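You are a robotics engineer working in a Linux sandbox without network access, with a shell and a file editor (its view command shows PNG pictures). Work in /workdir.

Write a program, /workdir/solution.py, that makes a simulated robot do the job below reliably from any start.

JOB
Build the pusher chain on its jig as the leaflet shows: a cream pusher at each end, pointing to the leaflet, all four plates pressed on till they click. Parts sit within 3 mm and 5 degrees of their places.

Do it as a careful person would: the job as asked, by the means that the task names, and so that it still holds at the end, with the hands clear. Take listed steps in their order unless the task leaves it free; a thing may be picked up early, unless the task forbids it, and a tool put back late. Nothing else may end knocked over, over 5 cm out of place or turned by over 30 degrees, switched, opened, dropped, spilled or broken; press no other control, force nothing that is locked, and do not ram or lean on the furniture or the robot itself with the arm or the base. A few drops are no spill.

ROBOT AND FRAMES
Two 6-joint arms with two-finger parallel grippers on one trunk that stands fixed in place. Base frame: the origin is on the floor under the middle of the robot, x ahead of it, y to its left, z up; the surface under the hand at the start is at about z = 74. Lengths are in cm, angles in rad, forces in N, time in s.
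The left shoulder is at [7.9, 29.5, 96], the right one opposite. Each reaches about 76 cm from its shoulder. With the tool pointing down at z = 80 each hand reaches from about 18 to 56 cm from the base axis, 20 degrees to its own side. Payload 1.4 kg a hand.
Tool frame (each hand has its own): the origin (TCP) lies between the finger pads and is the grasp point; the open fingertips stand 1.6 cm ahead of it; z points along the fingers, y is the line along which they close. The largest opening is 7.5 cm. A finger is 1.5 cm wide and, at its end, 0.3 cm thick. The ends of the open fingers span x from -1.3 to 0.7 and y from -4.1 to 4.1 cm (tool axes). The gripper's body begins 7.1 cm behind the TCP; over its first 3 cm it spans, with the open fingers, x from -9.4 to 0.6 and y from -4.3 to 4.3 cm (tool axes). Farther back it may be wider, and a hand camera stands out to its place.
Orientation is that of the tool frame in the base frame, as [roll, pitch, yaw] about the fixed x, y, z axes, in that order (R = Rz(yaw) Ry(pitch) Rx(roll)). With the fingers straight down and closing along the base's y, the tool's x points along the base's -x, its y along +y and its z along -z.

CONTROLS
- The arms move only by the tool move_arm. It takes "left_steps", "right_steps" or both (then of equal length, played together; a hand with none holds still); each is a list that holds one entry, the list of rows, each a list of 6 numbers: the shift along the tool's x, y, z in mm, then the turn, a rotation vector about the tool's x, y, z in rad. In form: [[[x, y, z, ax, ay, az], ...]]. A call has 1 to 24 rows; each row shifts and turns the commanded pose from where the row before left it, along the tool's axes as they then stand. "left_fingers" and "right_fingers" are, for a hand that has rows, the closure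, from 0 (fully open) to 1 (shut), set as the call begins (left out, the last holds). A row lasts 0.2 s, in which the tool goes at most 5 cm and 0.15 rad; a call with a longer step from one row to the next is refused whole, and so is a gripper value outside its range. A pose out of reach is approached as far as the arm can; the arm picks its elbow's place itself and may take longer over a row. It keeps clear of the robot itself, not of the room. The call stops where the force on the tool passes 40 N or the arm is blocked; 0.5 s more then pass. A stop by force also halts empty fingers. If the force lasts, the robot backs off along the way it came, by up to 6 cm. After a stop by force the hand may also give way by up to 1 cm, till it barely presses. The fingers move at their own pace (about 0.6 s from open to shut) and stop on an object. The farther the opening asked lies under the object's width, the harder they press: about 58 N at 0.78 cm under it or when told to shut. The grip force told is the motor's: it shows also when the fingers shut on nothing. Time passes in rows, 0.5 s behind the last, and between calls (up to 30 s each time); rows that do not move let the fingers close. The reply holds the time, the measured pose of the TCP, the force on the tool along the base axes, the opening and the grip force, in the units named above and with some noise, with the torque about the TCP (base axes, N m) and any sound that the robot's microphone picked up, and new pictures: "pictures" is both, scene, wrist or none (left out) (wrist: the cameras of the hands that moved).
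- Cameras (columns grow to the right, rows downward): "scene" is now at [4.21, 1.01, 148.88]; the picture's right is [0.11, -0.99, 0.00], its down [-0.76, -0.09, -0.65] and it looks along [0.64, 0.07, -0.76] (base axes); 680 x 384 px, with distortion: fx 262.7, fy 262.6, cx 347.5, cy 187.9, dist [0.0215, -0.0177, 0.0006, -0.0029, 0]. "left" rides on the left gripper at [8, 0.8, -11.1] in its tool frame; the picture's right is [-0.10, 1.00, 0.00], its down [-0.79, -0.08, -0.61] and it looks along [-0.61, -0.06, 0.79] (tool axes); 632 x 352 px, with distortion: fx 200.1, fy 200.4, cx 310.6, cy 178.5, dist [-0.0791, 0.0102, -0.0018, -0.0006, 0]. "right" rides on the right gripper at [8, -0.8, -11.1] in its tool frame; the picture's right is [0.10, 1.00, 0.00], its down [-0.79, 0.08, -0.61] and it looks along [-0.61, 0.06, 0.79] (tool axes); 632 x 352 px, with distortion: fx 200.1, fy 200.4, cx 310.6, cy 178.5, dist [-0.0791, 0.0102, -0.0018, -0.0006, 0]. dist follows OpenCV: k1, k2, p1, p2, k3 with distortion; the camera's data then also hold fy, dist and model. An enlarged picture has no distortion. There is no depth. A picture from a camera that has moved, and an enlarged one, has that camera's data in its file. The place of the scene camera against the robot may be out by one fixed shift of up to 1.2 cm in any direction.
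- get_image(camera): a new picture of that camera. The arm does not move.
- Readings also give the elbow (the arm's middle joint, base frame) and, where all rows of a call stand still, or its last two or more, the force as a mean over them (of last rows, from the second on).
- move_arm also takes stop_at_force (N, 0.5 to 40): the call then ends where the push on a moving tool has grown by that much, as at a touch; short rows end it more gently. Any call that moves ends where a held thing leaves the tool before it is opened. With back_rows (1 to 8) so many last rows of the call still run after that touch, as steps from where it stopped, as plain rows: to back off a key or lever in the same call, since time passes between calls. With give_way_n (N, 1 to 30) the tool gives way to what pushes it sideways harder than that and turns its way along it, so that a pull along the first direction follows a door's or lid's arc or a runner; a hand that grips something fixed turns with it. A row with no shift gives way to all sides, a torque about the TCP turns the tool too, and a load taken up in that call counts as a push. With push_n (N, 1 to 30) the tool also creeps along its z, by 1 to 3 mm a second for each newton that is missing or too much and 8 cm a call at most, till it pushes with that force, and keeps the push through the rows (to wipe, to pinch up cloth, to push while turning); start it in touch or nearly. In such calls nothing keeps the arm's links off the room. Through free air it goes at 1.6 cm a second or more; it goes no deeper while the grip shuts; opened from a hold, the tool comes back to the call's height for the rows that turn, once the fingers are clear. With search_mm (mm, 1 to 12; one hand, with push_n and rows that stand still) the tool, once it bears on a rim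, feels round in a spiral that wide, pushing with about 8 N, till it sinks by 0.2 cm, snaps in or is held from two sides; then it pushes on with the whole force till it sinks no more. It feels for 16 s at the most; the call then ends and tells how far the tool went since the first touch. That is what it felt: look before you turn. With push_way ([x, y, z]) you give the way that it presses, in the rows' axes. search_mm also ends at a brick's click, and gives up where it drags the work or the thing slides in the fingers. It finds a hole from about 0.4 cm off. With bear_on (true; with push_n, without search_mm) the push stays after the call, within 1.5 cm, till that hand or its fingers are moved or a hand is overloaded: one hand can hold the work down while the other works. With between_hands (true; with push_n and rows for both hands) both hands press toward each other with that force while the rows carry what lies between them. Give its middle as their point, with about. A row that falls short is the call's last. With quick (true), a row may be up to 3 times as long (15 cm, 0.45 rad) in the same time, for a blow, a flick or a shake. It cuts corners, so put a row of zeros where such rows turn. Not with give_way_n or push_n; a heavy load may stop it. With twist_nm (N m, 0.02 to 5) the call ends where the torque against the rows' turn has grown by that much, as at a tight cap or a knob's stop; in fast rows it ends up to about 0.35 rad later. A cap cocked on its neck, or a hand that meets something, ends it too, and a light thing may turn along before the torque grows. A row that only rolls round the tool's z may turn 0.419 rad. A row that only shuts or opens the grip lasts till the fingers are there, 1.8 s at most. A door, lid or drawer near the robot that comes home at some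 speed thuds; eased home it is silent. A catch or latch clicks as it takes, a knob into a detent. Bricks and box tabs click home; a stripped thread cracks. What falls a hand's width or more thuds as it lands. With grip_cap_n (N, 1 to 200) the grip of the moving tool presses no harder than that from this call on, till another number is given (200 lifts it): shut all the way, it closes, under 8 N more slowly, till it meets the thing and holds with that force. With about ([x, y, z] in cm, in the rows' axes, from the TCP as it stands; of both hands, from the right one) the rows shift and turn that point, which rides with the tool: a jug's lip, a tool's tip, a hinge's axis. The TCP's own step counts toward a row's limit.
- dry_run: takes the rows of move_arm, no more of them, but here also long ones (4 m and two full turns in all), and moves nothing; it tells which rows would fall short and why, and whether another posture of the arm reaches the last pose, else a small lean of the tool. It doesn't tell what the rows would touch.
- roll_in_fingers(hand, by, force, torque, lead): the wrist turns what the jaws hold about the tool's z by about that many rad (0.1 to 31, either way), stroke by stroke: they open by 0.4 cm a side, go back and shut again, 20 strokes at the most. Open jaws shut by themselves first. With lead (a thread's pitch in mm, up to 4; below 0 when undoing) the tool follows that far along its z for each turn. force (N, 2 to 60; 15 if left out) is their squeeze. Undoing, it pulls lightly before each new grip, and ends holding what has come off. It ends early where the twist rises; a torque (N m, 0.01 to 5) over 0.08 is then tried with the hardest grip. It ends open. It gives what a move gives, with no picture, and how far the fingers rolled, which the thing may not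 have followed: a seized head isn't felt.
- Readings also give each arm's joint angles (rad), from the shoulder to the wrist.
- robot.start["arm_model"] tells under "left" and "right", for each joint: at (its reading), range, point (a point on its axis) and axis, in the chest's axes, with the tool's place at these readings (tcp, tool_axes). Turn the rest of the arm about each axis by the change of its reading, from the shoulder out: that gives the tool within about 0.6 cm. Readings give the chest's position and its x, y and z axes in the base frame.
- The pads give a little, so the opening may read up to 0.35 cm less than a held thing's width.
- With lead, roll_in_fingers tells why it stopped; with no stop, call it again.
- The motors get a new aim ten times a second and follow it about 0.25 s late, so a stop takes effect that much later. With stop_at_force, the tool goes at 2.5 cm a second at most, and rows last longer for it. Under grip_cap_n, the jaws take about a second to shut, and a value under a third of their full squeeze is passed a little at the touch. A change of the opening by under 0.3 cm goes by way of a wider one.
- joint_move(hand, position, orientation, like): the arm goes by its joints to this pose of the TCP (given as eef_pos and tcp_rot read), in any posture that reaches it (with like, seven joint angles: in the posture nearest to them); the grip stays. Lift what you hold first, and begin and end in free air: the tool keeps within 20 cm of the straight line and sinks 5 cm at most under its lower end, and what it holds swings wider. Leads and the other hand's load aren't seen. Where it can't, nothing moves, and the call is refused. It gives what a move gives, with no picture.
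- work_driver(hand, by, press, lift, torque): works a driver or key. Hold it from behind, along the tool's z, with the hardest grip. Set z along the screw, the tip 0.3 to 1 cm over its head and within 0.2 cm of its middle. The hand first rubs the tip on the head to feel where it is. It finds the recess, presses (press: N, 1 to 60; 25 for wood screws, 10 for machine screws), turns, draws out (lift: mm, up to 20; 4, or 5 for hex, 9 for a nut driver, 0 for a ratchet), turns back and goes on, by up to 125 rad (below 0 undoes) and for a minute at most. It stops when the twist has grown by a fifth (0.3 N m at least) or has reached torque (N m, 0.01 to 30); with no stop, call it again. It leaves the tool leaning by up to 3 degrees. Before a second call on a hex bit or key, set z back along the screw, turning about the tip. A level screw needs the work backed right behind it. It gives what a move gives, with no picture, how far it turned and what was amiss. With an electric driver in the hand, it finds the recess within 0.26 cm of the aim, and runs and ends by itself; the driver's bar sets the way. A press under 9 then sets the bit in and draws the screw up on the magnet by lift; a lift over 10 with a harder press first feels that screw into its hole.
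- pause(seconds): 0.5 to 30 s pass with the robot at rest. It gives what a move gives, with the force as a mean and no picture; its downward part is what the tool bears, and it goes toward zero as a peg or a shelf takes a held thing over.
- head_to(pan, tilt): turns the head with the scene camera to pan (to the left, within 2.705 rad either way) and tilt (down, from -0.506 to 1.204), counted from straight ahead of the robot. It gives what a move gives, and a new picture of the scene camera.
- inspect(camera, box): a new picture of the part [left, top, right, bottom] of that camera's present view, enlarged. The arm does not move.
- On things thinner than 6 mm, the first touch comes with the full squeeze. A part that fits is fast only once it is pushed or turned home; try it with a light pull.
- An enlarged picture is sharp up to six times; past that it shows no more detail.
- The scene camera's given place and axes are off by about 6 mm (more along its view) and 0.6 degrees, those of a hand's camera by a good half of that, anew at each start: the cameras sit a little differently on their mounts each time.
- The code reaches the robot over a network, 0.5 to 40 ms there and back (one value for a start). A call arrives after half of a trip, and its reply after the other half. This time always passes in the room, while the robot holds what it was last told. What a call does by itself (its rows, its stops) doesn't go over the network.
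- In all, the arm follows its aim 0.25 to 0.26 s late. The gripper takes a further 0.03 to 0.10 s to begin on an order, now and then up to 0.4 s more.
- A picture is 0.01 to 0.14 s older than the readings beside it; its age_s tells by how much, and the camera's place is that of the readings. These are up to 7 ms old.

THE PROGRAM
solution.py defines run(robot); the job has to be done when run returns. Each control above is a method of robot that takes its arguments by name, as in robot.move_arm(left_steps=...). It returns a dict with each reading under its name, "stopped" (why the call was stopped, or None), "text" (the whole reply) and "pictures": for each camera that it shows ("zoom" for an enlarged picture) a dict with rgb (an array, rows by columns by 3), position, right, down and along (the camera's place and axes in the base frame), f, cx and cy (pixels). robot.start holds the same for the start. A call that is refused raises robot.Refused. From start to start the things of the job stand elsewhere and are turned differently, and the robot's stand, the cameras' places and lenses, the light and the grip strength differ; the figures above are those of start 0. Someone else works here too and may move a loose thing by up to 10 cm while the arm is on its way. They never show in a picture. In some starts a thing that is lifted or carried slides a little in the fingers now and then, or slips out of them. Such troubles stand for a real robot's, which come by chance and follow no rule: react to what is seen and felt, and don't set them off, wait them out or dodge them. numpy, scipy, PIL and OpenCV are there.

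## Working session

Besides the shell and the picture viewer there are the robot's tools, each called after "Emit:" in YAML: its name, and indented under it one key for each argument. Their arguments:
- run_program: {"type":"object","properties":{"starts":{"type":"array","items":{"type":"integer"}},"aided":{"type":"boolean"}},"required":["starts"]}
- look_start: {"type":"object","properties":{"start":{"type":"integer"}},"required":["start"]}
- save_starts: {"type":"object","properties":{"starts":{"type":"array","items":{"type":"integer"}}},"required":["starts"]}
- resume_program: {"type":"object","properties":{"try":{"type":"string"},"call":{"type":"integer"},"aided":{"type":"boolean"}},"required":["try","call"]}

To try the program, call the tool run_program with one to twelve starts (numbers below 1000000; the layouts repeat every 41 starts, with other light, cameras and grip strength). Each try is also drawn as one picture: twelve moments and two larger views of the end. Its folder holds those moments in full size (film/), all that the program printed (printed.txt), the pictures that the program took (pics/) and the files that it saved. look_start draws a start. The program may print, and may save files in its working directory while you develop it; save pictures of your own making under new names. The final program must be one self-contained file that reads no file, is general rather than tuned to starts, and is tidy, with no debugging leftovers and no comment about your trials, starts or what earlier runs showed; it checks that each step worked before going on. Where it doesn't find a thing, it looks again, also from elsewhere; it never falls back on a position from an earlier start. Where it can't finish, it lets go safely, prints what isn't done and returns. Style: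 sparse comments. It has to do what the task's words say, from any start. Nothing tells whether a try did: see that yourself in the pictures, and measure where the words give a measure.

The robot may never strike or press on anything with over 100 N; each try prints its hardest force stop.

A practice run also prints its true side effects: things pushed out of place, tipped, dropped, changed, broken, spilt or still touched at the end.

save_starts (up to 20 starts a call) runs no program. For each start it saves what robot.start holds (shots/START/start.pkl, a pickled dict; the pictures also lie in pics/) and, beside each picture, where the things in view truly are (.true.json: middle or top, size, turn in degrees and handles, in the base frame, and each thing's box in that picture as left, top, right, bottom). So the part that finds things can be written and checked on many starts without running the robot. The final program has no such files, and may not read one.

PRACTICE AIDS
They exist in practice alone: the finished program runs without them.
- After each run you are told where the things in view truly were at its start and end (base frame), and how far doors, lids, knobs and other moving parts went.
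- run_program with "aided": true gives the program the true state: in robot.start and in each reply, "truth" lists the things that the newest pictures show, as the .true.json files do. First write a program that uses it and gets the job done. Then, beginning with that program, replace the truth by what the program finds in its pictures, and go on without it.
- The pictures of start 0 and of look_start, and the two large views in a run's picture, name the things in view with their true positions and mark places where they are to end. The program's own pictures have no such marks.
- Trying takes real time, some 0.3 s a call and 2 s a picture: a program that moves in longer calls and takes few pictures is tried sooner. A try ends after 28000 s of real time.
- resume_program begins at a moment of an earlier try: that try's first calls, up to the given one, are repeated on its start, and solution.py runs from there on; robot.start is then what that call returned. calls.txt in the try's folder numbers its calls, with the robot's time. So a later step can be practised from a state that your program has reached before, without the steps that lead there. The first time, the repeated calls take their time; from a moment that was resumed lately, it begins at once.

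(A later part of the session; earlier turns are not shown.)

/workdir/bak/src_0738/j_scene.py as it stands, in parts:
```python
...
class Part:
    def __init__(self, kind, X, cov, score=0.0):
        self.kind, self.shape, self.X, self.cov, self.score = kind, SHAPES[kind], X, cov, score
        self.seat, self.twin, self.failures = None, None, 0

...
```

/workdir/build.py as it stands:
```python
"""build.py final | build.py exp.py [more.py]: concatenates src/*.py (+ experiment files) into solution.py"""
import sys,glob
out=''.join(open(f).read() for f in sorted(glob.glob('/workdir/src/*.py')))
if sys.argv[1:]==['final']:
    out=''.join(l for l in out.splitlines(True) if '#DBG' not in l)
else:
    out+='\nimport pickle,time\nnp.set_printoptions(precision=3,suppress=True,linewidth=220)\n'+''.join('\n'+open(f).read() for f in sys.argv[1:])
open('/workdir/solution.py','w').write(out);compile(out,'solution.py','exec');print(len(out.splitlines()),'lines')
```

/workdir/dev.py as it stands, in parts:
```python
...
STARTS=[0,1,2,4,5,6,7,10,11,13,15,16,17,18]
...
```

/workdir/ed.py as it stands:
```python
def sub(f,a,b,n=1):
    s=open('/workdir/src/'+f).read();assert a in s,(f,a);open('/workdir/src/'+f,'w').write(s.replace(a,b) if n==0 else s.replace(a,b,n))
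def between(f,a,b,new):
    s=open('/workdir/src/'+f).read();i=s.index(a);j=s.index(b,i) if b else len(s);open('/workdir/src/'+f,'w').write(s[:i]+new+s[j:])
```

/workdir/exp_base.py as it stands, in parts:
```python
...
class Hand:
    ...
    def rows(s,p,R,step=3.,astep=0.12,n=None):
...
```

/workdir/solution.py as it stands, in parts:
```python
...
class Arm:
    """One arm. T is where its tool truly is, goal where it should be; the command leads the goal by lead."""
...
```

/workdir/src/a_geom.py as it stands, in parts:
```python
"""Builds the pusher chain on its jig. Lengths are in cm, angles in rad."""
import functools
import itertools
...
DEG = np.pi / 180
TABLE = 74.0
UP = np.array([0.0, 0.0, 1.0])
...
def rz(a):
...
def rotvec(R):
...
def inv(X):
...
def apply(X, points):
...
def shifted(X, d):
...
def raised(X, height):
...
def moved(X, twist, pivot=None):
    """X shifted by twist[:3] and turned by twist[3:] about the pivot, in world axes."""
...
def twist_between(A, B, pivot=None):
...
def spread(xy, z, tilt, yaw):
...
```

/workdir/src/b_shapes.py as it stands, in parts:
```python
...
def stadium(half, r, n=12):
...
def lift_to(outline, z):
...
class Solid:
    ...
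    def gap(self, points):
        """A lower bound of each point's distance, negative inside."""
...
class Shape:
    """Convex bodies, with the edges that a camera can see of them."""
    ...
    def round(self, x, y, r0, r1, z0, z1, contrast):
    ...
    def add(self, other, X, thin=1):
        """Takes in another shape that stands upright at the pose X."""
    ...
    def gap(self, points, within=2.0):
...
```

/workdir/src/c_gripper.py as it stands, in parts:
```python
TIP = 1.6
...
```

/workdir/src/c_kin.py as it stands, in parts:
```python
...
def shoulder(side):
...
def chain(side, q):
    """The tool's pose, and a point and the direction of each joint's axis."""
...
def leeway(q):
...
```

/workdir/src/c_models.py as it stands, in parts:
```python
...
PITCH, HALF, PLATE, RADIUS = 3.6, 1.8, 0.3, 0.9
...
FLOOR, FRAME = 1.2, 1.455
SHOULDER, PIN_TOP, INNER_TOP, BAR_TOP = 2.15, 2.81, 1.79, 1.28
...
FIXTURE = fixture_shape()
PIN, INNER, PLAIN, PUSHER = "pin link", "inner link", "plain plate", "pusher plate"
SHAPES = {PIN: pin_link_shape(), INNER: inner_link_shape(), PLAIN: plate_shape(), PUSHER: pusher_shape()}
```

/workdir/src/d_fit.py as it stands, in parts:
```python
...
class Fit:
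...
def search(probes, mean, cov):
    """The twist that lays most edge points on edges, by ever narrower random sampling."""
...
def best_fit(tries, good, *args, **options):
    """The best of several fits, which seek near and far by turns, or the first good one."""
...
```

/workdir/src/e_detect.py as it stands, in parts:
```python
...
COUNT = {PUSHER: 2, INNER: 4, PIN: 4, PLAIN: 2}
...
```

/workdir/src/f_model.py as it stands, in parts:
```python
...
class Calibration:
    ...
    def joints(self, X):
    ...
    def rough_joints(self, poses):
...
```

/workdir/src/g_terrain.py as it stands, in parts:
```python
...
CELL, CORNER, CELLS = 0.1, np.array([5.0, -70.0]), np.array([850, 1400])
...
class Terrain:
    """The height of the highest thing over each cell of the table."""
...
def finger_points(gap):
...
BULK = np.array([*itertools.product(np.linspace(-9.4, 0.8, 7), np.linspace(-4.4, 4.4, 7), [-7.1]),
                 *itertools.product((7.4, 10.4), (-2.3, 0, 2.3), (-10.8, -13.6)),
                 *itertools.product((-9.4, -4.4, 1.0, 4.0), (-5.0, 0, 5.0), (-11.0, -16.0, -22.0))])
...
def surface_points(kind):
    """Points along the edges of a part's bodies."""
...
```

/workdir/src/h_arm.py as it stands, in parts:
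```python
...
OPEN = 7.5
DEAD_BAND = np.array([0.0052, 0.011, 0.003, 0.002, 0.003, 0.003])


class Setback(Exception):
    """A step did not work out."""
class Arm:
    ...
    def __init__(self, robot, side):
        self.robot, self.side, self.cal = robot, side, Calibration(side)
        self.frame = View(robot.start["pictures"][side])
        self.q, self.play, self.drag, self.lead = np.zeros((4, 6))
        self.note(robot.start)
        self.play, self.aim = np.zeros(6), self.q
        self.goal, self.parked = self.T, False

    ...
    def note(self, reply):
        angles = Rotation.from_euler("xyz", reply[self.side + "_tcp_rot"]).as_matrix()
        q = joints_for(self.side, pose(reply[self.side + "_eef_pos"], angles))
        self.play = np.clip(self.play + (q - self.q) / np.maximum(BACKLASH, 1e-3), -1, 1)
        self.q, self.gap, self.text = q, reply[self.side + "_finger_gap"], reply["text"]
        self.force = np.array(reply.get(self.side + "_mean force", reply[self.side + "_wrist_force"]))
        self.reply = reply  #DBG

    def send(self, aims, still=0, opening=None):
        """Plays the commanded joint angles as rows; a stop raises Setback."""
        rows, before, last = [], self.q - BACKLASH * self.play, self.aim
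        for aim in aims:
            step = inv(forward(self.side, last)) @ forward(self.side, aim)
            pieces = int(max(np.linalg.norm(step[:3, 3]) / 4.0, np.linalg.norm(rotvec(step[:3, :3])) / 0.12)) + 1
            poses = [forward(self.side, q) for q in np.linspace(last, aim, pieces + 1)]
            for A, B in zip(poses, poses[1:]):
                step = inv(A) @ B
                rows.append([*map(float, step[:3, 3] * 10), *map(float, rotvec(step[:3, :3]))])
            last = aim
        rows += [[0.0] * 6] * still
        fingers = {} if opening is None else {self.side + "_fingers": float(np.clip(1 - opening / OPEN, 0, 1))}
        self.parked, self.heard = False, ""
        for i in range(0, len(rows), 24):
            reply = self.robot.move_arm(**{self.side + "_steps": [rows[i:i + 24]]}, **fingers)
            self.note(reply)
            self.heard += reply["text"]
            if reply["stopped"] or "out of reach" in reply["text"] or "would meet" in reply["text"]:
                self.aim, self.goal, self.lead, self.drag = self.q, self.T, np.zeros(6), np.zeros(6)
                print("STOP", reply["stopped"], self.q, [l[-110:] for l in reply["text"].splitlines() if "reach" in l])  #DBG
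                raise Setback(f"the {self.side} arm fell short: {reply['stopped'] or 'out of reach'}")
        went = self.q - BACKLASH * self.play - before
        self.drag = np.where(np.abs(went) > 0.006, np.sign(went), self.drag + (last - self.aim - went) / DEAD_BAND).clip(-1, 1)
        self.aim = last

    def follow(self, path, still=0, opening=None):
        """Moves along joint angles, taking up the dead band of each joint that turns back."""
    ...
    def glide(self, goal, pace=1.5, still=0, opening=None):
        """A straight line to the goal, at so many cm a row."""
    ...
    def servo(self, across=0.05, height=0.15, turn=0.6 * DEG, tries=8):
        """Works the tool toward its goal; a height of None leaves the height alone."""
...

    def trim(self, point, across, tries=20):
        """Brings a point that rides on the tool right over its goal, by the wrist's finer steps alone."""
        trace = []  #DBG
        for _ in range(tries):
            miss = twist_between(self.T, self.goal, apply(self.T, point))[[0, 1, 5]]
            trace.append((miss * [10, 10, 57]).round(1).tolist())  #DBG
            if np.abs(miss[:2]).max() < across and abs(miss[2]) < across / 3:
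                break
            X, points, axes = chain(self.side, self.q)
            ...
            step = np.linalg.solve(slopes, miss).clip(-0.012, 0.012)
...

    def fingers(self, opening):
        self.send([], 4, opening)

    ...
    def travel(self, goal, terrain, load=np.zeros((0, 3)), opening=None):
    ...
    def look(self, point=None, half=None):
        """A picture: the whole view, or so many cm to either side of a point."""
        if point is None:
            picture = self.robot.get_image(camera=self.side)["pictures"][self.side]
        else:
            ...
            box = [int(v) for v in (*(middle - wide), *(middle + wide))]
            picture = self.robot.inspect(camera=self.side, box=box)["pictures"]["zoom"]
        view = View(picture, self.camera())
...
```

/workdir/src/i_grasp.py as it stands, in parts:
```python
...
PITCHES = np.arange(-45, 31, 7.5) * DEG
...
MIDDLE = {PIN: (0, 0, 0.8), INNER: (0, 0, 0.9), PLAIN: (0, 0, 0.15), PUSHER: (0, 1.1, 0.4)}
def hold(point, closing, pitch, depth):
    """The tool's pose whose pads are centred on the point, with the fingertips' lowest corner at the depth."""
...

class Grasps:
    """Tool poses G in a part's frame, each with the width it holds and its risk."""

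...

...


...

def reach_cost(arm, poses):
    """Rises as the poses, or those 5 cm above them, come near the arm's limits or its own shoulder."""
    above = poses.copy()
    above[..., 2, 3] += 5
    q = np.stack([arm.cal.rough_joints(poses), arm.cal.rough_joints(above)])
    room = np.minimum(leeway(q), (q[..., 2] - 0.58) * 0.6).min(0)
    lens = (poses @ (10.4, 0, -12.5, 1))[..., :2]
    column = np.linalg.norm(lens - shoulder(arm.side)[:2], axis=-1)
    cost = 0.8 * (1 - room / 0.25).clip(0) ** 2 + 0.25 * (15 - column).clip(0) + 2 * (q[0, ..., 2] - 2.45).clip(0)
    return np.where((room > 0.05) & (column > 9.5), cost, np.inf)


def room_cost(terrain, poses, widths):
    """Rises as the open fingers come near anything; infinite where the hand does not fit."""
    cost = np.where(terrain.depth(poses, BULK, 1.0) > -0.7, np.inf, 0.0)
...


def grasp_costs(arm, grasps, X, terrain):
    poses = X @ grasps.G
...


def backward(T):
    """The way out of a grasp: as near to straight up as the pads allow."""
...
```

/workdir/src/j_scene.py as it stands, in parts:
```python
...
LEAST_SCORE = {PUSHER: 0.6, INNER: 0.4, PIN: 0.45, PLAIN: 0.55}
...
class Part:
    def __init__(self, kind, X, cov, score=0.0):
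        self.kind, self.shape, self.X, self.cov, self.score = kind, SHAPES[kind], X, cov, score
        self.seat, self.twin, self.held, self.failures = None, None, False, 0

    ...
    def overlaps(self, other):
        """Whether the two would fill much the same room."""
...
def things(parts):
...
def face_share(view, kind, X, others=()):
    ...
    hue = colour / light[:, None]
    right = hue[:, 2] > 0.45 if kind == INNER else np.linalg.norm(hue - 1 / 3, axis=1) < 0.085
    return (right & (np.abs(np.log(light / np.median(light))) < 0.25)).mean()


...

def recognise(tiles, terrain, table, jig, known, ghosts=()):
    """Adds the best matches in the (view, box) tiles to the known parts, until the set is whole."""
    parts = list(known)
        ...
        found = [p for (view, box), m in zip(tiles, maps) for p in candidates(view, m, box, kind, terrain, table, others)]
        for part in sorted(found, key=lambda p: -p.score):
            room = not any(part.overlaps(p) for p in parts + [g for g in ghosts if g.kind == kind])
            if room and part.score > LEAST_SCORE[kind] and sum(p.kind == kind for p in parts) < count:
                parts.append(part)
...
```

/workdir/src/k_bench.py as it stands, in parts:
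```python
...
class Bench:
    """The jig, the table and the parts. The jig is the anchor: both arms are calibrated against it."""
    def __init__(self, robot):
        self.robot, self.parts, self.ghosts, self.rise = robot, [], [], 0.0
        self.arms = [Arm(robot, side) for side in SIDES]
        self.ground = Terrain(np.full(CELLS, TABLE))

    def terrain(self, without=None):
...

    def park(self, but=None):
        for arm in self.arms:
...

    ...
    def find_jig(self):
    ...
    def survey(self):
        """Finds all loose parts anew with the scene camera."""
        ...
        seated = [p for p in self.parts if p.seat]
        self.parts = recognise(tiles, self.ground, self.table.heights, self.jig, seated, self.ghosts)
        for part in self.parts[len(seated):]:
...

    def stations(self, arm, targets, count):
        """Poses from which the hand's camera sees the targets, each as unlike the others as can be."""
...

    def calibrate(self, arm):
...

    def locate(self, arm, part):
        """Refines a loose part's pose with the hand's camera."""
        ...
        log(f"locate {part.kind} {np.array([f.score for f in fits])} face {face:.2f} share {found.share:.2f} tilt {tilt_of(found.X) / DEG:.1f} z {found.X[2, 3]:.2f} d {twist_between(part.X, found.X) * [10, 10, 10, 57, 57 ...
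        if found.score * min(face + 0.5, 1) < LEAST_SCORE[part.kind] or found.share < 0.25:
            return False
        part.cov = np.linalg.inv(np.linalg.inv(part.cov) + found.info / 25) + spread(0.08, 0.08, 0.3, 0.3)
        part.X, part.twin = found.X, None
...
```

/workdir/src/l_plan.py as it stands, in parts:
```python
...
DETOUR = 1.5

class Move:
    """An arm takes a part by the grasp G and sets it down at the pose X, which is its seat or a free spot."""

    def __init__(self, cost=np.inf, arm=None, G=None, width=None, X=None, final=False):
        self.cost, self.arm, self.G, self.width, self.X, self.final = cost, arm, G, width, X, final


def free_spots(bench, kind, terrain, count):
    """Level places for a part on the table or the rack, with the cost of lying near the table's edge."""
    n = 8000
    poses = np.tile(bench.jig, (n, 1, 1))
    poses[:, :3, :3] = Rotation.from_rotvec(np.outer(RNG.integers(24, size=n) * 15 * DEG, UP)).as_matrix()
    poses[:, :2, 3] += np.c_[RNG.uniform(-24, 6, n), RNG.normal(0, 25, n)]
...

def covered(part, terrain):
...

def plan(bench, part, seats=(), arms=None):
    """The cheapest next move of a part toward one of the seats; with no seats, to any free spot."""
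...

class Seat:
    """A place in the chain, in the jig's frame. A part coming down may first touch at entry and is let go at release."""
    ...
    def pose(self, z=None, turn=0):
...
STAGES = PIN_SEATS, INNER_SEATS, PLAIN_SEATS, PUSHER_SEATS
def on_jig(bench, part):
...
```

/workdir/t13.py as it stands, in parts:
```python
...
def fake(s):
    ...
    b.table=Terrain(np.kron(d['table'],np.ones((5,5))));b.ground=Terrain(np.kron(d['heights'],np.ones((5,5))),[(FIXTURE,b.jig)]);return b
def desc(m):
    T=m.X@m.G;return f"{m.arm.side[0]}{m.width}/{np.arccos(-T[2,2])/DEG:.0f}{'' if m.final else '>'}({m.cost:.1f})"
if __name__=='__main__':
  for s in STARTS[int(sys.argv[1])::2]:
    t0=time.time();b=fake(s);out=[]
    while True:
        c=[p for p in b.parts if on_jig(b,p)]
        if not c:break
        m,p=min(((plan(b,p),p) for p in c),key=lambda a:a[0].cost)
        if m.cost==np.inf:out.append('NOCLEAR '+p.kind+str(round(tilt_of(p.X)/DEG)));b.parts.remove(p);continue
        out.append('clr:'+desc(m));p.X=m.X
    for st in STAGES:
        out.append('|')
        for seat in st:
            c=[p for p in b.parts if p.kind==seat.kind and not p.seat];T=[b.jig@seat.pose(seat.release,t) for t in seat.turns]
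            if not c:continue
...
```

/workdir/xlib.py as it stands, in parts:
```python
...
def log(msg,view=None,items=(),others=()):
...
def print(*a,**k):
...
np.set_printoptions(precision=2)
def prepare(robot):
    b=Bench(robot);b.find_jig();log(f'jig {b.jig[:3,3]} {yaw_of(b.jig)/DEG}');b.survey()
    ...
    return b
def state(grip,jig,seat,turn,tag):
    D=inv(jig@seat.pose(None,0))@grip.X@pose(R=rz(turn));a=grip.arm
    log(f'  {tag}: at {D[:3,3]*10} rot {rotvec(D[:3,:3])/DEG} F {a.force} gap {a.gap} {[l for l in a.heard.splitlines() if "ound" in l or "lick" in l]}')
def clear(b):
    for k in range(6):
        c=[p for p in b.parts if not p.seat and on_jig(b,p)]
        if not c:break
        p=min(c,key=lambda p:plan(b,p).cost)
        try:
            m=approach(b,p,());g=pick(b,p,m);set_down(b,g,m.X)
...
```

```bash
cd /workdir && cp -r src bak/src_c3 && cat > /tmp/p1.py <<'E'
exec(open('/workdir/ed.py').read())
# ---- arm
sub('h_arm.py','''DEAD_BAND = np.array([0.0052, 0.011, 0.003, 0.002, 0.003, 0.003])
''','''DEAD_BAND = np.array([0.0052, 0.011, 0.003, 0.002, 0.003, 0.003])
STIFFNESS = np.array([80, 80, 80, 10, 10, 10]) * 100  # N cm per rad
''')
sub('h_arm.py','''        self.q, self.play, self.drag, self.lead = np.zeros((4, 6))
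''','''        self.q, self.play, self.drag, self.lead = np.zeros((4, 6))
        self.snaps, self.grip = 0, None
''')
between('h_arm.py','''        self.q, self.gap, self.text = q''','''    def send''','''        self.q, self.gap = q, reply[self.side + "_finger_gap"]
        self.snaps += sum(word in str(reply.get("heard")) for word in ("snap", "click"))
        self.force = np.array(reply.get(self.side + "_mean force", reply[self.side + "_wrist_force"]))  #DBG
        if reply.get("heard"): print("   HEARD", reply["heard"])  #DBG

    def call(self, control, **arguments):
        try:
            reply = control(**arguments)
        except self.robot.Refused as refusal:
            raise Setback(f"the robot refused a call: {refusal}")
        if self.side + "_eef_pos" in reply:
            self.note(reply)
        return reply

''')
between('h_arm.py','''        self.parked, self.heard = False, ""''','''            if reply["stopped"]''','''        self.parked = False
        for i in range(0, len(rows), 24):
            reply = self.call(self.robot.move_arm, **{self.side + "_steps": [rows[i:i + 24]]}, **fingers)
''')
between('h_arm.py','    def trim(','    def fingers','''    def trim(self, point, across, tries=36):
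        """Brings a point that rides on the tool right over its goal, by the wrist's finer steps alone."""
        for k in range(tries):
            miss = twist_between(self.T, self.goal, apply(self.T, point))[[0, 1, 5]]
            if np.abs(miss * (1, 1, 3)).max() < across + 0.001 * k:
                break
            X, points, axes = chain(self.side, self.q)
            slopes = np.c_[np.cross(axes, apply(X, point) - points)[:, :2], axes[:, 2]][3:].T
            step = np.linalg.solve(slopes, miss).clip(-0.012, 0.012)
            matters = np.abs(step) * np.linalg.norm(slopes * [[1], [1], [3]], axis=0) > 0.6 * across
            self.lead = self.lead + np.r_[0, 0, 0, 0.7 * step * matters]
            self.follow([self.cal.joints(self.goal)])
        print("   trim", k, miss * [10, 10, 57])  #DBG

    def bear_down(self, force):
        """Adds so many newtons to the push of the fingertips, by the joints' spring, so that they do not slide."""
        X, points, axes = chain(self.side, self.q)
        self.lead = self.lead - force * np.cross(axes, apply(X, (0, 0, TIP)) - points)[:, 2] / STIFFNESS
        self.send(np.linspace(self.aim, self.cal.joints(self.goal) + self.lead, 4)[1:], 2)

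''')
sub('h_arm.py','self.robot.get_image(camera=self.side)','self.call(self.robot.get_image, camera=self.side)')
sub('h_arm.py','self.robot.inspect(camera=self.side, box=box)','self.call(self.robot.inspect, camera=self.side, box=box)')
# ---- grasps
between('i_grasp.py','class Grasps:','def reach_cost','''class Grasp:
    """The tool's pose G in a held part's frame. A skewed grasp starts from another pose and swings the part round."""

    def __init__(self, G, width, risk, pivot, skew):
        self.G, self.width, self.risk = G, width, risk
        self.start = moved(G, np.r_[0, 0, 0, UP * skew], np.array(pivot))
        self.span = round(width / np.cos(skew) + 1.9 * abs(np.tan(skew)), 2)


@functools.cache
def grasps_of(kind):
    along, across = 90 * DEG, 0.0
    ways = {
        PIN: [((0, 0, 1.3), along, 0.65, 4.38, 0, 0)]
        + [((x, 0, 1.3), a * DEG, 0.65, 0.78, 1.2, 0) for x in (-HALF, HALF) for a in range(0, 180, 20)],
        INNER: [((0, 0, 1.4), along, 0.55, 5.4, 0.4, 0)]
        + [((x, 0, 1.4), across, 0.45, 1.8, 0.5 * abs(x) + abs(skew) / 10, skew * DEG)
           for x in (0, -1.5, 1.5) for skew in (0, -20, 20, -40, 40)],
        PLAIN: [((x, 0, max(d, -0.05) + 0.17), closing, d, width, risk + 0.3 * abs(x) + extra, 0)
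                for x, closing, width, risk in ((0, across, 1.8, 0), (-1, across, 1.8, 0), (1, across, 1.8, 0), (0, along, 5.4, 0.8))
                for d, extra in ((-0.15, 0), (0, 0.15), (0.1, 1.5))]
        + [((0, 0, 0.17), across, 0, 1.8, 4, skew * DEG) for skew in (-30, 30)],
        PUSHER: [((0, y, 0.9), along, 0.48, 1.2, 0.2 * abs(y - 1.9), 0) for y in (0.6, 1.9, 3.2, 4.5)]
        + [((0, 3.8, 0.9), along, 0.48, 1.2, 4, skew * DEG) for skew in (-30, 30)],
    }[kind]
    found = []
    for (point, closing, depth, width, risk, skew), pitch, turn in itertools.product(ways, PITCHES, (0, np.pi)):
        G = hold(point, closing + turn, pitch, depth)
        if SHAPES[kind].gap(apply(G, finger_points(width + SLACK))).min() > 0.12 and (not skew or pitch < -25 * DEG):
            lean = (pitch / (30 * DEG)) ** 2 * (0.7 if pitch < 0 else 0.3) * (1.7 if kind == PLAIN else 1)
            found.append(Grasp(G, width, risk + lean, point, skew))
    return np.array(found)


''')
between('i_grasp.py','def reach_cost','def room_cost','''def reach_cost(arm, poses):
    """Rises as the poses, or those 5 cm above them, come near the arm's limits or its own shoulder."""
    above = poses.copy()
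    above[..., 2, 3] += 5
    q = np.stack([arm.cal.rough_joints(poses), arm.cal.rough_joints(above)])
    room = np.minimum(leeway(q), (q[..., 2] - 0.58) * 0.6).min(0)
    lens = (poses @ (10.4, 0, -12.5, 1))[..., :2]
    column = np.linalg.norm(lens - shoulder(arm.side)[:2], axis=-1)
    cost = 0.8 * (1 - room / 0.25).clip(0) ** 2 + 30 * (0.05 - room).clip(0)
    cost += 0.25 * (15 - column).clip(0) + 2 * (q[0, ..., 2] - 2.45).clip(0)
    return np.where((leeway(q).min(0) > 0.05) & (column > 9.5), cost, np.inf)


''')
between('i_grasp.py','def grasp_costs','def backward','''def grasp_costs(arm, poses, widths, terrain):
    cost = reach_cost(arm, poses)
    able = np.flatnonzero(np.isfinite(cost))
    cost[able] += room_cost(terrain, poses[able], widths[able])
    return cost


''')
# ---- planning
between('l_plan.py','class Move:','def free_spots','''class Move:
    """An arm takes a part by a grasp and sets it down at the pose X, which is a seat or a free spot."""

    def __init__(self, part, cost=np.inf, arm=None, grasp=None, X=None, seat=None):
        self.part, self.cost, self.arm, self.grasp, self.X, self.seat = part, cost, arm, grasp, X, seat

    @property
    def start(self):
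        return self.part.X @ self.grasp.start


''')
between('l_plan.py','def plan(','class Seat','''def plan(bench, part, seats):
    """The cheapest next move of a part toward one of the seats; with no seats, to any free spot."""
    grasps, terrain = grasps_of(part.kind), bench.terrain(part)
    G, width, risk, start, span = (np.array([getattr(g, name) for g in grasps]) for name in ("G", "width", "risk", "start", "span"))
    doubt = 20 * max(covered(part, terrain) - 0.05, 0) + part.failures
    whims = np.random.default_rng(part.failures).random((2, len(G))) * min(part.failures, 3)
    take, give, best = {}, {}, Move(part)
    for arm, whim in zip(bench.arms, whims):
        take[arm] = risk + grasp_costs(arm, part.X @ start, span, terrain) + doubt + whim
        give[arm] = np.full(len(G), np.inf)
        for seat in seats:
            for turn in seat.turns:
                X = bench.jig @ seat.pose(seat.release, turn)
                cost = grasp_costs(arm, X @ G, width, terrain) + risk
                give[arm] = np.minimum(give[arm], cost)
                g = np.argmin(take[arm] + cost)
                if take[arm][g] + cost[g] < best.cost:
                    best = Move(part, take[arm][g] + cost[g], arm, grasps[g], X, seat)
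    least = min(t.min() for t in take.values())
    if best.cost <= least + DETOUR or least == np.inf:
        return best
    spots, edge = free_spots(bench, part.kind, terrain, 400)
    edge += 0.01 * np.linalg.norm(spots[:, :2, 3] - (part.X[:2, 3] + bench.jig[:2, 3]) / 2, axis=1)

    def leg(costs, at, exact):
        """For each spot, the least cost over arms and grasps, and which arm and grasp have it."""
        table = np.full((len(at), len(bench.arms), len(G)), np.inf)
        for a, arm in enumerate(bench.arms):
            some = np.argsort(costs[arm])[:min(np.isfinite(costs[arm]).sum(), 60)]
            table[:, a, some] = costs[arm][some] + (
                grasp_costs(arm, at[0] @ G[some], width[some], terrain) if exact else reach_cost(arm, at[:, None] @ G[some]))
        table = table.reshape(len(at), -1)
        return table.min(1), table.argmin(1)

    def both(at, exact):
        first, which = leg(take, at, exact)
        second = leg({arm: give[arm] + risk for arm in give}, at, exact)[0].clip(max=30) if seats else 0
        return first + second + DETOUR, which

    bound = both(spots, False)[0] + edge if len(spots) else []
    for i in np.argsort(bound)[:40]:
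        if bound[i] >= best.cost:
            break
        cost, which = both(spots[i:i + 1], True)
        a, g = divmod(which[0], len(G))
        if cost[0] + edge[i] < best.cost:
            best = Move(part, cost[0] + edge[i], bench.arms[a], grasps[g], spots[i])
    return best


def best_move(bench, part, seats):
    """The part's own next move, or that of a neighbour which is better taken out of its way first."""
    best = plan(bench, part, seats)
    for other in bench.neighbours(part) if best.cost > 2 * DETOUR else ():
        without = copy.copy(bench)
        without.parts = [p for p in bench.parts if p is not other]
        then = plan(without, part, seats).cost + 1
        if then + DETOUR < best.cost:
            move = plan(bench, other, ())
            move.cost += then
            best = min(best, move, key=lambda m: m.cost)
    return best


''')
sub('a_geom.py','import functools','import copy\nimport functools')
# ---- scene
sub('j_scene.py',"hue[:, 2] > 0.45 if","hue[:, 2] > np.maximum(hue[:, 0] + 0.09, hue[:, 1] + 0.07) if")
sub('j_scene.py',"        self.seat, self.twin, self.held, self.failures = None, None, False, 0","        self.seat, self.twin, self.failures = None, None, 0")
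sub('j_scene.py','''def recognise(tiles, terrain, table, jig, known, ghosts=()):
    """Adds the best matches in the (view, box) tiles to the known parts, until the set is whole."""''','''def recognise(tiles, terrain, table, jig, known, mishaps):
    """Adds the best matches in the (view, box) tiles to the known parts; those that led to mishaps rank lower."""''')
between('j_scene.py','        for part in sorted(found','            if room and','''        for part in found:
            part.failures = sum(m.kind == kind and part.overlaps(m) for m in mishaps)
        for part in sorted(found, key=lambda p: -p.score * 0.8 ** p.failures):
            room = not any(part.overlaps(p) for p in parts)
''')
# ---- bench
sub('k_bench.py','self.ghosts, self.rise = robot, [], [], 0.0','self.mishaps, self.rise = robot, [], [], 0.0')
sub('k_bench.py','seated, self.ghosts)','seated, self.mishaps)')
sub('k_bench.py','''    def park(self''','''    def loose(self):
        return [p for p in self.parts if not p.seat]

    def neighbours(self, part):
        return [p for p in self.loose() if p is not part and np.linalg.norm(p.middle - part.middle) < 7.5]

    def lacks(self, kind):
        return sum(p.kind == kind for p in self.parts) < COUNT[kind]

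    def park(self''')
sub('k_bench.py','''    def stations(''','''    def search(self, kind):
        """Looks over the table with the hands' cameras until no part of this kind is missing."""
        places = [self.jig[:3, 3] + (x, y, 0) for x in (-20, -6, 8, 22) for y in range(-48, 49, 16)]
        for place in sorted(places, key=lambda p: np.linalg.norm(p - self.jig[:3, 3] + (8, 0, 0))):
            arm = self.arms[int(place[1] < 0)]
            stations = self.stations(arm, place[None], 1)
            if len(stations) and self.lacks(kind):
                self.park(but=arm)
                arm.travel(stations[0], self.terrain(), opening=OPEN)
                tile = arm.look(place, 20), (place[0] - 10, place[0] + 10, place[1] - 11, place[1] + 11)
                self.parts = recognise([tile], self.ground, self.table.heights, self.jig, self.parts, self.mishaps)

    def stations(''')
sub('k_bench.py','''        if found.score * min(face + 0.5, 1) < LEAST''','''        if found.score * min(face + 0.8, 1) < LEAST''')
sub('k_bench.py','spread(0.08, 0.08, 0.3, 0.3)','spread(0.13, 0.13, 0.5, 0.5)')
E
python /tmp/p1.py && cat > src/m_work.py <<'E'


# ---------------------------------------------------------------- picking and placing

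class Grip:
    """A part in a hand; H is its pose in the tool's frame."""

    SLACK = np.diag(np.square([0.25, 0.05, 0.2, 2 * DEG, 5 * DEG, 2 * DEG]))

    def __init__(self, move):
        self.arm, self.part, self.width, self.H = move.arm, move.part, move.grasp.width, inv(move.grasp.G)
        self.origin = move.start @ self.H
        self.slack = self.SLACK * (np.diag([1, 1, 1, 1, 1, 9]) if self.width < 1 else 1)

    @property
    def X(self):
        return self.arm.T @ self.H

    def tool_for(self, X):
        return X @ inv(self.H)

    def measure(self, view=None):
        """Finds how the part sits in the fingers, where it may have slid."""
        arm, part = self.arm, self.part
        if not self.width - 0.5 < arm.gap < self.width + 0.3:
            raise Setback(f"the {part.kind} is not rightly between the fingers")
        view, R = view or arm.look(apply(self.X, MIDDLE[part.kind]), 7), np.kron(np.eye(2), arm.T[:3, :3])
        found = Fit(self.X)
        for slack in (self.slack, self.slack * 8):
            if found.score < 0.7:
                again = best_fit(3, 0.7, part.shape, self.X, [view], R @ slack @ R.T, pivot=arm.T[:3, 3], rounds=3)
                found = again if again.score > found.score + 0.05 else found
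        log(f"in hand {found.score:.2f} share {found.share:.2f} gap {arm.gap} d {twist_between(self.H, inv(arm.T) @ found.X, np.zeros(3)) * [10, 10, 10, 57, 57, 57]}", view, [(part.shape, found.X)])  #DBG
        if found.score < 0.5:
            raise Setback(f"the {part.kind} does not sit in the fingers as it should")
        self.H = inv(arm.T) @ found.X

    def carry(self, X, terrain):
        self.arm.travel(self.tool_for(X), terrain, apply(self.H, surface_points(self.part.kind)))

    def lower(self, X):
        self.arm.glide(self.tool_for(raised(X, 0.5)), 0.5)
        self.arm.servo(0.15, 0.2)
        self.arm.glide(self.tool_for(raised(X, -0.3)), 0.3, 1)

    def let_go(self, X):
        arm = self.arm
        arm.fingers(self.width + SLACK)
        arm.grip, self.part.X, self.part.cov = None, X, spread(0.25, 0.2, 3, 3)
        arm.glide(shifted(self.tool_for(X), backward(arm.goal) * 3.5), 0.7)


def approach(bench, move, seats):
    """Brings a hand over a part, and plans anew from what the hand's camera sees of it and its neighbours."""
    wanted, seen = move.goal, []
    while move.cost < np.inf:
        bench.park(but=move.arm)
        move.arm.travel(shifted(move.start, backward(move.start) * 4.5), bench.terrain(), opening=move.grasp.span + SLACK)
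        if move.part in seen:
            return move
        seen.append(move.part)
        bench.locate(move.arm, move.part, needed=True)
        for other in bench.neighbours(move.part):
            bench.locate(move.arm, other)
        move = best_move(bench, wanted, seats)
    bench.blame(wanted, f"no hand can get at a {wanted.kind}")


def pick(bench, move):
    arm, part, back = move.arm, move.part, backward(move.start)
    arm.servo(0.15, 0.4)
    arm.glide(shifted(move.start, back * 1.8))
    arm.servo(0.1, 0.3)
    bench.locate(arm, part, needed=True)
    T = move.start
    arm.glide(shifted(T, back * 0.7), 0.5)
    arm.servo(0.08, 0.2)
    touches = bench.terrain(part).depth(T, finger_points(move.grasp.span + SLACK), -0.1) > -0.05
    arm.glide(raised(T, -0.2) if touches else T, 0.4)
    arm.servo(0.08, None if touches else 0.08, tries=4)
    arm.grip = grip = Grip(move)
    arm.fingers(0)
    log(f"shut gap {arm.gap} for {grip.width} touches {touches} miss {twist_between(T, arm.T) * [10, 10, 10, 57, 57, 57]} F {arm.force}")  #DBG
    arm.glide(shifted(T, back * 2.5), 0.6, 1)
    grip.measure()
    return grip


def set_down(bench, grip, X):
    grip.carry(raised(X, 2.0), bench.terrain(grip.part))
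    grip.arm.servo(0.2, 0.4)
    grip.measure()
    grip.lower(X)
    grip.let_go(X)


def site_shape(bench):
    shape = Shape(0.15)
    shape.add(FIXTURE, np.eye(4))
    for part in bench.parts:
        if part.seat:
            shape.add(part.shape, part.seat.pose(), thin=3)
    return shape


def sight_jig(bench, view, jig, seat, slack, part, X):
    """The jig's pose as this arm sees it near the seat, with the part at X in the way."""
    pivot, shape = apply(jig, (seat.x, 0, FLOOR + 1)), site_shape(bench)
    others = [(part.shape, X), *things(p for p in bench.loose() if p is not part)]
    found = best_fit(3, 0.65, shape, jig, [view], slack, others, pivot)
    log(f"jig {found.score:.2f} n {found.count} d {twist_between(jig, found.X, pivot) * [10, 10, 10, 57, 57, 57]}", view, [(shape, found.X)], others)  #DBG
    if found.score < 0.35:
        raise Setback("the hand's camera does not make out the jig")
    return found.X


def line_up(bench, grip, seat, turn, jig):
    """Holds the part just over its seat, and returns the jig's pose as the arm sees it there."""
    arm = grip.arm
    for height, slack in ((2.2, spread(0.25, 0.25, 0.3, 0.4)), (0.6, spread(0.08, 0.08, 0.15, 0.2))):
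        arm.glide(grip.tool_for(jig @ seat.pose(seat.entry + height, turn)), 0.6)
        arm.servo(0.15, 0.2)
        view = arm.look(apply(jig, (seat.x, 0, seat.entry)), 10)
        grip.measure(view)
        jig = sight_jig(bench, view, jig, seat, slack, grip.part, grip.X)
    arm.glide(grip.tool_for(jig @ seat.pose(seat.entry + 0.17, turn)), 0.3)
    arm.servo(0.15, 0.12)
    arm.trim(grip.H[:3, 3], 0.016 if seat.kind == PIN else 0.028)
    return jig


def insert(bench, grip, seat, X):
    """Lowers the part into its seat and lets go; returns the jig's pose as the arm sees it."""
    arm, jig, turn = grip.arm, bench.jig, 0 if (inv(bench.jig) @ X)[0, 0] > 0 else np.pi
    grip.carry(jig @ seat.pose(seat.entry + 2.2, turn), bench.terrain(grip.part))
    for _ in range(5):
        jig = line_up(bench, grip, seat, turn, jig)
        state(grip, jig, seat, turn, "over")  #DBG
        short = 0
        for push in () if seat.kind == PIN else (0.1, 0.6, 1.3):
            arm.glide(grip.tool_for(jig @ seat.pose(seat.release - push, turn)), 0.4, 1)
            state(grip, jig, seat, turn, f"push {push}")  #DBG
            short = (inv(jig) @ grip.X)[2, 3] - seat.release
            if short < 0.12:
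                break
        if short < 0.6 * (seat.entry - seat.release):
            grip.let_go(jig @ seat.pose(seat.release, turn))
            return jig
    raise Setback(f"the {seat.kind} does not go onto its pins")


def examine(bench, arm, part, seat, jig):
    """How far a part lies beside its seat and how far above it, and the jig's pose as the arm sees it."""
    view = arm.look(apply(jig, (seat.x, 0, seat.entry)), 9)
    jig = sight_jig(bench, view, jig, seat, spread(0.1, 0.1, 0.15, 0.2), part, part.X)
    others = [(site_shape(bench), raised(jig, -0.15))]
    found = best_fit(3, 0.75, part.shape, part.X, [view], spread(0.15, 0.2, 4, 2), others, part.middle, rounds=3)
    D = inv(jig @ seat.pose()) @ found.X
    log(f"examine {found.score:.2f} {D[:3, 3] * 10} rot {rotvec(D[:3, :3] @ rz(0 if D[0, 0] > 0 else np.pi)) / DEG}", view, [(part.shape, found.X)], others)  #DBG
    if found.score < 0.4:
        raise Setback(f"the {part.kind} is not where it was let go")
    part.X = found.X
    ends = apply(D, [(-HALF, 0, 0), (HALF, 0, 0)])
    aside = np.hypot(np.abs(ends[:, 0]) - HALF, ends[:, 1]).max()
    return aside, apply(D, lift_to(stadium(HALF, RADIUS, 2), 0))[:, 2].max(), jig


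def press(bench, arm, part, seat, jig, enough):
    """Presses the part down with the shut fingertips, ever harder until enough(force) holds."""
    top = {INNER: INNER_TOP, PLAIN: PLATE, PUSHER: BAR_TOP}[part.kind]
    ways = list(itertools.product(np.arange(4) * 90 * DEG, PITCHES))
    G = np.array([hold((0, 0, top), closing, pitch, top) for closing, pitch in ways])
    poses, terrain = jig @ seat.pose(seat.release) @ G, bench.terrain(part)
    cost = reach_cost(arm, poses) + [(pitch / 0.5) ** 2 for _, pitch in ways]
    cost[(terrain.depth(poses, BULK, 1.0) > -0.7) | (terrain.depth(poses, finger_points(0.0), 0.2) > -0.1)] = np.inf
    way = np.argmin(cost)
    if cost[way] == np.inf:
        raise Setback(f"the fingertips cannot get at the {part.kind}")
    log(f"press {np.array(ways[way]) / DEG}")  #DBG
    arm.travel(raised(poses[way], 2.5), bench.terrain(), opening=0)
    arm.servo(0.2, 0.3)
    jig = examine(bench, arm, part, seat, jig)[2]
    T = jig @ seat.pose(seat.release) @ G[way]
    arm.glide(raised(T, 0.4), 0.5)
    arm.servo(0.08, 0.15)
    arm.glide(raised(T, -0.4), 0.3, 1)
    lead = arm.lead
    for force in range(4, 29, 4):
        arm.bear_down(4)
        log(f"   force {force} off {jig[:3, :3].T @ (arm.T[:3, 3] - T[:3, 3]) * 10} F {arm.force} snaps {arm.snaps}")  #DBG
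        if enough(force):
            break
    arm.lead = lead
    arm.glide(raised(T, 0.5), 0.3)
    arm.glide(raised(T, 2.5), 1.0, opening=4.0)
    arm.fingers(4.0)
    return jig


def seat_part(bench, grip, seat, X):
    """Puts the held part in its seat, and tells whether it is home."""
    arm, part = grip.arm, grip.part
    arm.snaps = 0
    aside, proud, jig = examine(bench, arm, part, seat, insert(bench, grip, seat, X))
    if part.kind == PIN or aside > 0.5:
        return aside < 0.2 and proud < 0.2
    if part.kind == INNER:
        if proud > 0.3:
            jig = press(bench, arm, part, seat, jig, lambda force: force >= 8)
            aside, proud, jig = examine(bench, arm, part, seat, jig)
        return aside < 0.3 and proud < 0.4
    press(bench, arm, part, seat, jig, lambda force: arm.snaps and force >= 16)
    return arm.snaps > 0
E
cat > src/n_job.py <<'E'


# ---------------------------------------------------------------- the job

MOST_STEPS, MOST_SETBACKS = 90, 25


def open_seats(bench, stage):
    return [seat for seat in stage if not any(p.seat is seat for p in bench.parts)]


def choose(bench, seats):
    """The next move and the seats that it leads to. Whatever lies loose on the jig goes first."""
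    kind = seats[0].kind
    strays = [p for p in bench.loose() if on_jig(bench, p)]
    if len(strays) == 1 and strays[0].kind == kind:
        options = [(strays, seats)]
    else:
        options = [([p for p in strays if p.failures < 4], ())]
    for parts, goal in options + [([p for p in bench.loose() if p.kind == kind], seats)]:
        move = min((best_move(bench, p, goal) for p in parts), key=lambda m: m.cost, default=None)
        if move and move.cost < np.inf:
            return move, goal
    if bench.lacks(kind):
        bench.search(kind)
        if not bench.lacks(kind):
            return choose(bench, seats)
    raise Setback(f"no {kind} is to be found within reach")


def step(bench, seats):
    move = approach(bench, *choose(bench, seats))
    part, before = move.part, copy.copy(move.part)
    log(f"== {part.kind} {part.X[:2, 3]} {move.arm.side} w{move.grasp.width}/{move.grasp.span} pitch {np.arccos(min(1, -move.start[2, 2])) / DEG:.0f} to {move.seat.x if move.seat else move.X[:3, 3]} cost {move.cost:.1f}")  #DBG
    try:
        grip = pick(bench, move)
        if not move.seat:
            set_down(bench, grip, move.X)
        elif seat_part(bench, grip, move.seat, move.X):
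            part.seat, part.X = move.seat, bench.jig @ move.seat.pose()
        else:
            log("NOT SEATED")  #DBG
            part.failures += 1
    except Setback:
        bench.mishaps.append(before)
        raise


def free_hands(bench):
    """Puts back whatever a hand still holds, and lifts the hands off the work."""
    for arm in bench.arms:
        grip, arm.grip = arm.grip, None
        if grip and arm.gap > 0.15:
            with contextlib.suppress(Setback):
                grip.carry(raised(grip.origin, 2.0), bench.terrain(grip.part))
                grip.lower(grip.origin)
        if not arm.parked:
            arm.fingers(arm.gap + SLACK + 0.3)
            with contextlib.suppress(Setback):
                arm.glide(raised(arm.goal, 4), 0.8)


def build(bench):
    setbacks, surveyed = 0, None
    for _ in range(MOST_STEPS):
        stage = next((s for s in STAGES if open_seats(bench, s)), None)
        if stage is None or setbacks > MOST_SETBACKS:
            return
        try:
            if surveyed is not stage:
                free_hands(bench)
                bench.prepare()
                bench.survey()
                surveyed = stage
            step(bench, open_seats(bench, stage))
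        except Setback as setback:
            print("Setback:", setback)
            setbacks, surveyed = setbacks + 1, None


def run(robot):
    bench = Bench(robot)
    try:
        build(bench)
    finally:
        for _ in range(3):
            with contextlib.suppress(Setback):
                free_hands(bench)
                bench.park()
    missing = [f"{seat.kind} {stage.index(seat) + 1}" for stage in STAGES for seat in open_seats(bench, stage)]
    print("Not done: " + ", ".join(missing) if missing else "The chain is built, and all four plates have clicked.")
E
cat > /tmp/p2.py <<'E'
exec(open('/workdir/ed.py').read())
sub('a_geom.py','import copy\n','import contextlib\nimport copy\n')
sub('l_plan.py','''X, seat

''','''X, seat
        self.goal = part

''')
sub('l_plan.py','''            move.cost += then
''','''            move.cost, move.goal = move.cost + then, part
''')
sub('l_plan.py','''which is a seat or a free spot."""''','''a seat or a free spot, for the sake of the part goal."""''')
sub('k_bench.py','''        self.ground = Terrain(np.full(CELLS, TABLE))
''','''        self.jig, self.ground, self.uncalibrated = None, Terrain(np.full(CELLS, TABLE)), list(self.arms)

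    def prepare(self):
        """Finds the jig and calibrates the arms, as far as that has not been done."""
        if self.jig is None:
            self.find_jig()
        if self.uncalibrated:
            self.survey()
        while self.uncalibrated:
            self.calibrate(self.uncalibrated[0])
            self.uncalibrated.pop(0)

    def blame(self, part, why):
        self.mishaps.append(copy.copy(part))
        raise Setback(why)
''')
sub('k_bench.py','def locate(self, arm, part):','def locate(self, arm, part, needed=False):')
between('k_bench.py','''        if found.score * min(face + 0.8''',None,'''        if found.score * min(face + 0.8, 1) > LEAST_SCORE[part.kind] and found.share > 0.25:
            part.cov = np.linalg.inv(np.linalg.inv(part.cov) + found.info / 25) + spread(0.13, 0.13, 0.5, 0.5)
            part.X, part.twin = found.X, None
        elif needed:
            self.blame(part, f"one {part.kind} is not where it was seen")
''')
sub('n_job.py','''    part, before = move.part, copy.copy(move.part)
''','''    part = move.part
''')
between('n_job.py','''    try:
        grip = pick''','''def free_hands''','''    grip = pick(bench, move)
    if not move.seat:
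        set_down(bench, grip, move.X)
    elif seat_part(bench, grip, move.seat, move.X):
        part.seat, part.X = move.seat, bench.jig @ move.seat.pose()
    else:
        log("NOT SEATED")  #DBG
        part.failures += 1


''')
sub('n_job.py','''        if grip and arm.gap > 0.15:
''','''        if grip:
            bench.mishaps.append(Part(grip.part.kind, grip.origin, None))
        if grip and arm.gap > 0.15:
''')
E
python /tmp/p2.py && python - <<'E'
s=open('/workdir/xlib.py').read()
s=s[:s.index('def prepare')]+'''def state(grip,jig,seat,turn,tag):
    D=inv(jig@seat.pose(None,0))@grip.X@pose(R=rz(turn));a=grip.arm
    log(f'  {tag}: at {D[:3,3]*10} rot {rotvec(D[:3,:3])/DEG} F {a.force} gap {a.gap}')
_run=run
def run(robot):
    try:_run(robot)
    except Exception:
        import traceback;log('CRASH '+traceback.format_exc());raise
'''
open('/workdir/xlib.py','w').write(s)
s=open('/workdir/t13.py').read()
s=s[:s.index('def desc')]+'''def desc(m):
    T=m.X@m.grasp.G;return f"{m.arm.side[0]}{m.grasp.span}/{np.arccos(-T[2,2])/DEG:.0f}{'' if m.seat else '>'}{'' if m.goal is m.part else '*'}({m.cost:.1f})"
Bench.search=lambda *a:None
if __name__=='__main__':
  for s in STARTS[int(sys.argv[1])::2]:
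    t0=time.time();b=fake(s);out=[]
    for st in STAGES:
        out.append('|')
        for k in range(16):
            if not open_seats(b,st):break
            try:m,_=choose(b,open_seats(b,st))
            except Setback as e:out.append('FAIL');break
            out.append(desc(m));m.part.X=m.X;m.part.seat=m.seat
    print(s,b.jig[:2,3].round(),round(time.time()-t0),' '.join(out))
'''
open('/workdir/t13.py','w').write(s)
E
(python t13.py 0 > /tmp/a0 2>&1 & python t13.py 1 > /tmp/a1 2>&1; wait; cat /tmp/a0 /tmp/a1)
```

```text
/workdir/t13.py:9: RuntimeWarning: invalid value encountered in arccos
  T=m.X@m.grasp.G;return f"{m.arm.side[0]}{m.grasp.span}/{np.arccos(-T[2,2])/DEG:.0f}{'' if m.seat else '>'}{'' if m.goal is m.part else '*'}({m.cost:.1f})"
0 [52.  2.] 12 | l4.38/8(0.3) l4.38/15(0.5) l4.38/30(1.4) l4.38/38(2.7) | r1.8/0(0.0) r1.8/8(0.3) r1.8/8>(2.0) l1.8/8(0.2) r5.4/30(2.2) | r1.8/8(1.2) l1.8/8(1.3) | l1.2/15(0.4) r1.2/23(0.8)
2 [53.  7.] 15 | r1.8/23>(2.5) l4.38/8(0.1) l4.38/15(0.3) l4.38/23(0.8) l0.78/38(4.7) | r1.8/8(0.2) r1.8/30(1.7) r1.8/0>(1.8) l1.8/8(0.1) r5.4/15>(2.3) l1.8/8(0.2) | l5.4/15(2.5) r1.8/23>(3.8) l1.8/23(1.3) | l1.2/15(0.5) r1.2/23(1.1)
5 [42.  7.] 15 | l1.2/0>(1.7) l1.8/0>(1.8) r1.8/8>(2.4) l4.38/0(0.0) l4.38/0(0.0) r4.38/8(0.8) l4.38/8(0.9) | r1.8/0(0.0) r1.8/0(0.0) r1.8/15(0.7) r1.8/15>(1.7) l1.8/0(0.0) | l1.8/0(0.3) r1.8/8(0.6) | l1.2/0(0.0) l1.2/15(0.4)
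7 [43. -4.] 12 | r1.2/0>(1.7) r1.8/nan>(1.8) l4.38/0(0.0) l4.38/8(0.1) l4.38/15(0.7) l4.38/0>(1.7) r4.38/0(0.0) | r1.8/0(0.0) r1.8/0(0.0) r1.8/0(0.0) r1.8/8(1.1) | r1.8/0(0.3) r1.8/0(0.7) | r1.2/0(0.0) l1.2/0(0.4)
11 [57. 12.] 14 | l1.2/15>(1.8) l1.2/15>(1.9) l4.38/15(0.4) l4.38/23(0.8) l4.38/23(1.0) l4.38/38(2.2) | r1.8/30(1.4) l1.8/30(2.2) r1.8/8>(2.5) l1.8/23(0.8) r5.4/0>(3.6) l1.8/30(1.6) | l1.8/23(1.0) r5.4/0>(4.3) l1.8/30(1.7) | l1.2/23(0.8) l1.2/38(2.4)
15 [52. -3.] 12 | l1.2/8>(1.7) r5.4/8>(2.3) r4.38/8(0.1) l4.38/15(0.4) l4.38/23(0.9) l4.38/0>(2.0) r4.38/15(0.4) | r1.8/0(0.0) r1.8/8(0.1) r1.8/15(0.5) r1.8/38(2.3) | r1.8/0(0.3) l1.8/23(1.0) | r1.2/15(0.4) l1.2/23(0.8)
17 [42.  7.] 11 | l1.8/30>(3.6) l4.38/0(0.0) l4.38/0(0.0) l4.38/0(0.0) l4.38/8(1.0) | r1.8/0(0.0) r1.8/0(0.0) r1.8/15(0.5) r1.8/30(1.6) | l1.8/0(0.3) l5.4/15(2.2) | l1.2/0(0.0) r1.2/8(0.1)
1 [47.  6.] 13 | l4.38/0(0.0) l4.38/8(0.1) l4.38/15(0.4) l4.38/0>(1.9) r4.38/8(0.1) | r1.8/0(0.0) r1.8/15(0.4) r1.8/30(1.4) r1.8/23>(2.2) l1.8/0(0.0) | r1.8/23(1.6) l5.4/15(2.5) | r1.2/15(0.4) l1.2/38>(4.8) l1.2/8(0.1)
4 [49. -3.] 16 | l4.38/8(0.1) l4.38/15(0.6) l4.38/30(1.5) l4.38/8>(1.8) r4.38/8(0.1) | r1.8/0(0.0) r1.8/0(0.0) r1.8/15(0.4) r1.2/8>*(3.1) l1.8/15(0.4) | r1.8/8(0.6) r1.8/23(2.8) | r1.2/8(0.1) l1.2/15(0.4)
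6 [57.  1.] 18 | r1.2/38>(3.0) l4.38/23(0.8) l4.38/30(1.4) l4.38/38(2.3) l4.38/8>(3.2) r4.38/30(1.5) | l1.8/23(0.6) r1.8/15(0.7) r1.8/38(3.3) r1.8/45>(5.8) l1.8/30(1.6) | l1.8/8>(3.5) l1.8/30(1.6) r1.8/0>(3.8) r1.8/30(1.7) | r1.2/0>(3.1) r1.2/30(1.4) r1.2/15>(4.2) l1.2/38(2.2)
10 [52.  7.] 17 | l4.38/8(0.1) l4.38/15(0.3) l4.38/23(0.8) l4.38/30(1.5) | r1.8/8(0.2) r1.8/30(1.5) r1.8/23>(2.1) l1.8/0(0.0) r1.8/8>(2.2) l1.8/15(0.6) | l1.8/30(2.5) l5.4/8>(3.7) l1.8/8(0.8) | r1.2/23(1.3) l1.2/0>(2.3) l1.2/15(0.3)
13 [58.  1.] 14 | r1.2/45>(4.0) l4.38/23(0.8) l4.38/30(1.4) l4.38/38(2.5) l4.38/0>(2.9) r4.38/23(1.3) | r1.8/23(0.8) r1.8/30(1.3) l5.4/23(2.0) r5.4/38(3.1) | r1.8/30(5.1) r1.8/8>(6.6) l1.8/30(4.1) | l1.2/30(1.4) r1.2/30(1.5)
16 [47.  8.] 12 | l1.2/0>(1.6) l4.38/0(0.0) l4.38/0(0.0) l4.38/8(0.1) l4.38/23(0.8) | r1.8/0(0.0) r1.8/15(0.5) r1.8/30(1.5) r1.8/23>(2.2) l1.8/0(0.0) | l1.8/0(0.0) r1.8/23(2.9) | l1.2/0(0.0) r1.2/15(0.4)
18 [54. -3.] 18 | r1.2/8>(1.7) r1.8/8>(1.9) l1.2/23>(2.1) l1.8/23>(2.5) l4.38/15(0.6) l4.38/30(1.4) l4.38/0>(1.9) r4.38/15(0.4) l4.38/38(2.5) | r1.8/0(0.0) r1.8/8(0.1) r1.8/30(1.8) r2.61/45>(7.4) l1.8/15(0.4) | l1.8/23(1.8) r1.8/8>(2.5) r1.8/15(0.6) | r1.2/15(0.7) l1.2/23(0.9)
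```

```bash
cd /workdir && python build.py xlib.py && python -m pyflakes solution.py 2>&1 | head
```

```text
1796 lines
python3.13: No module named pyflakes
```

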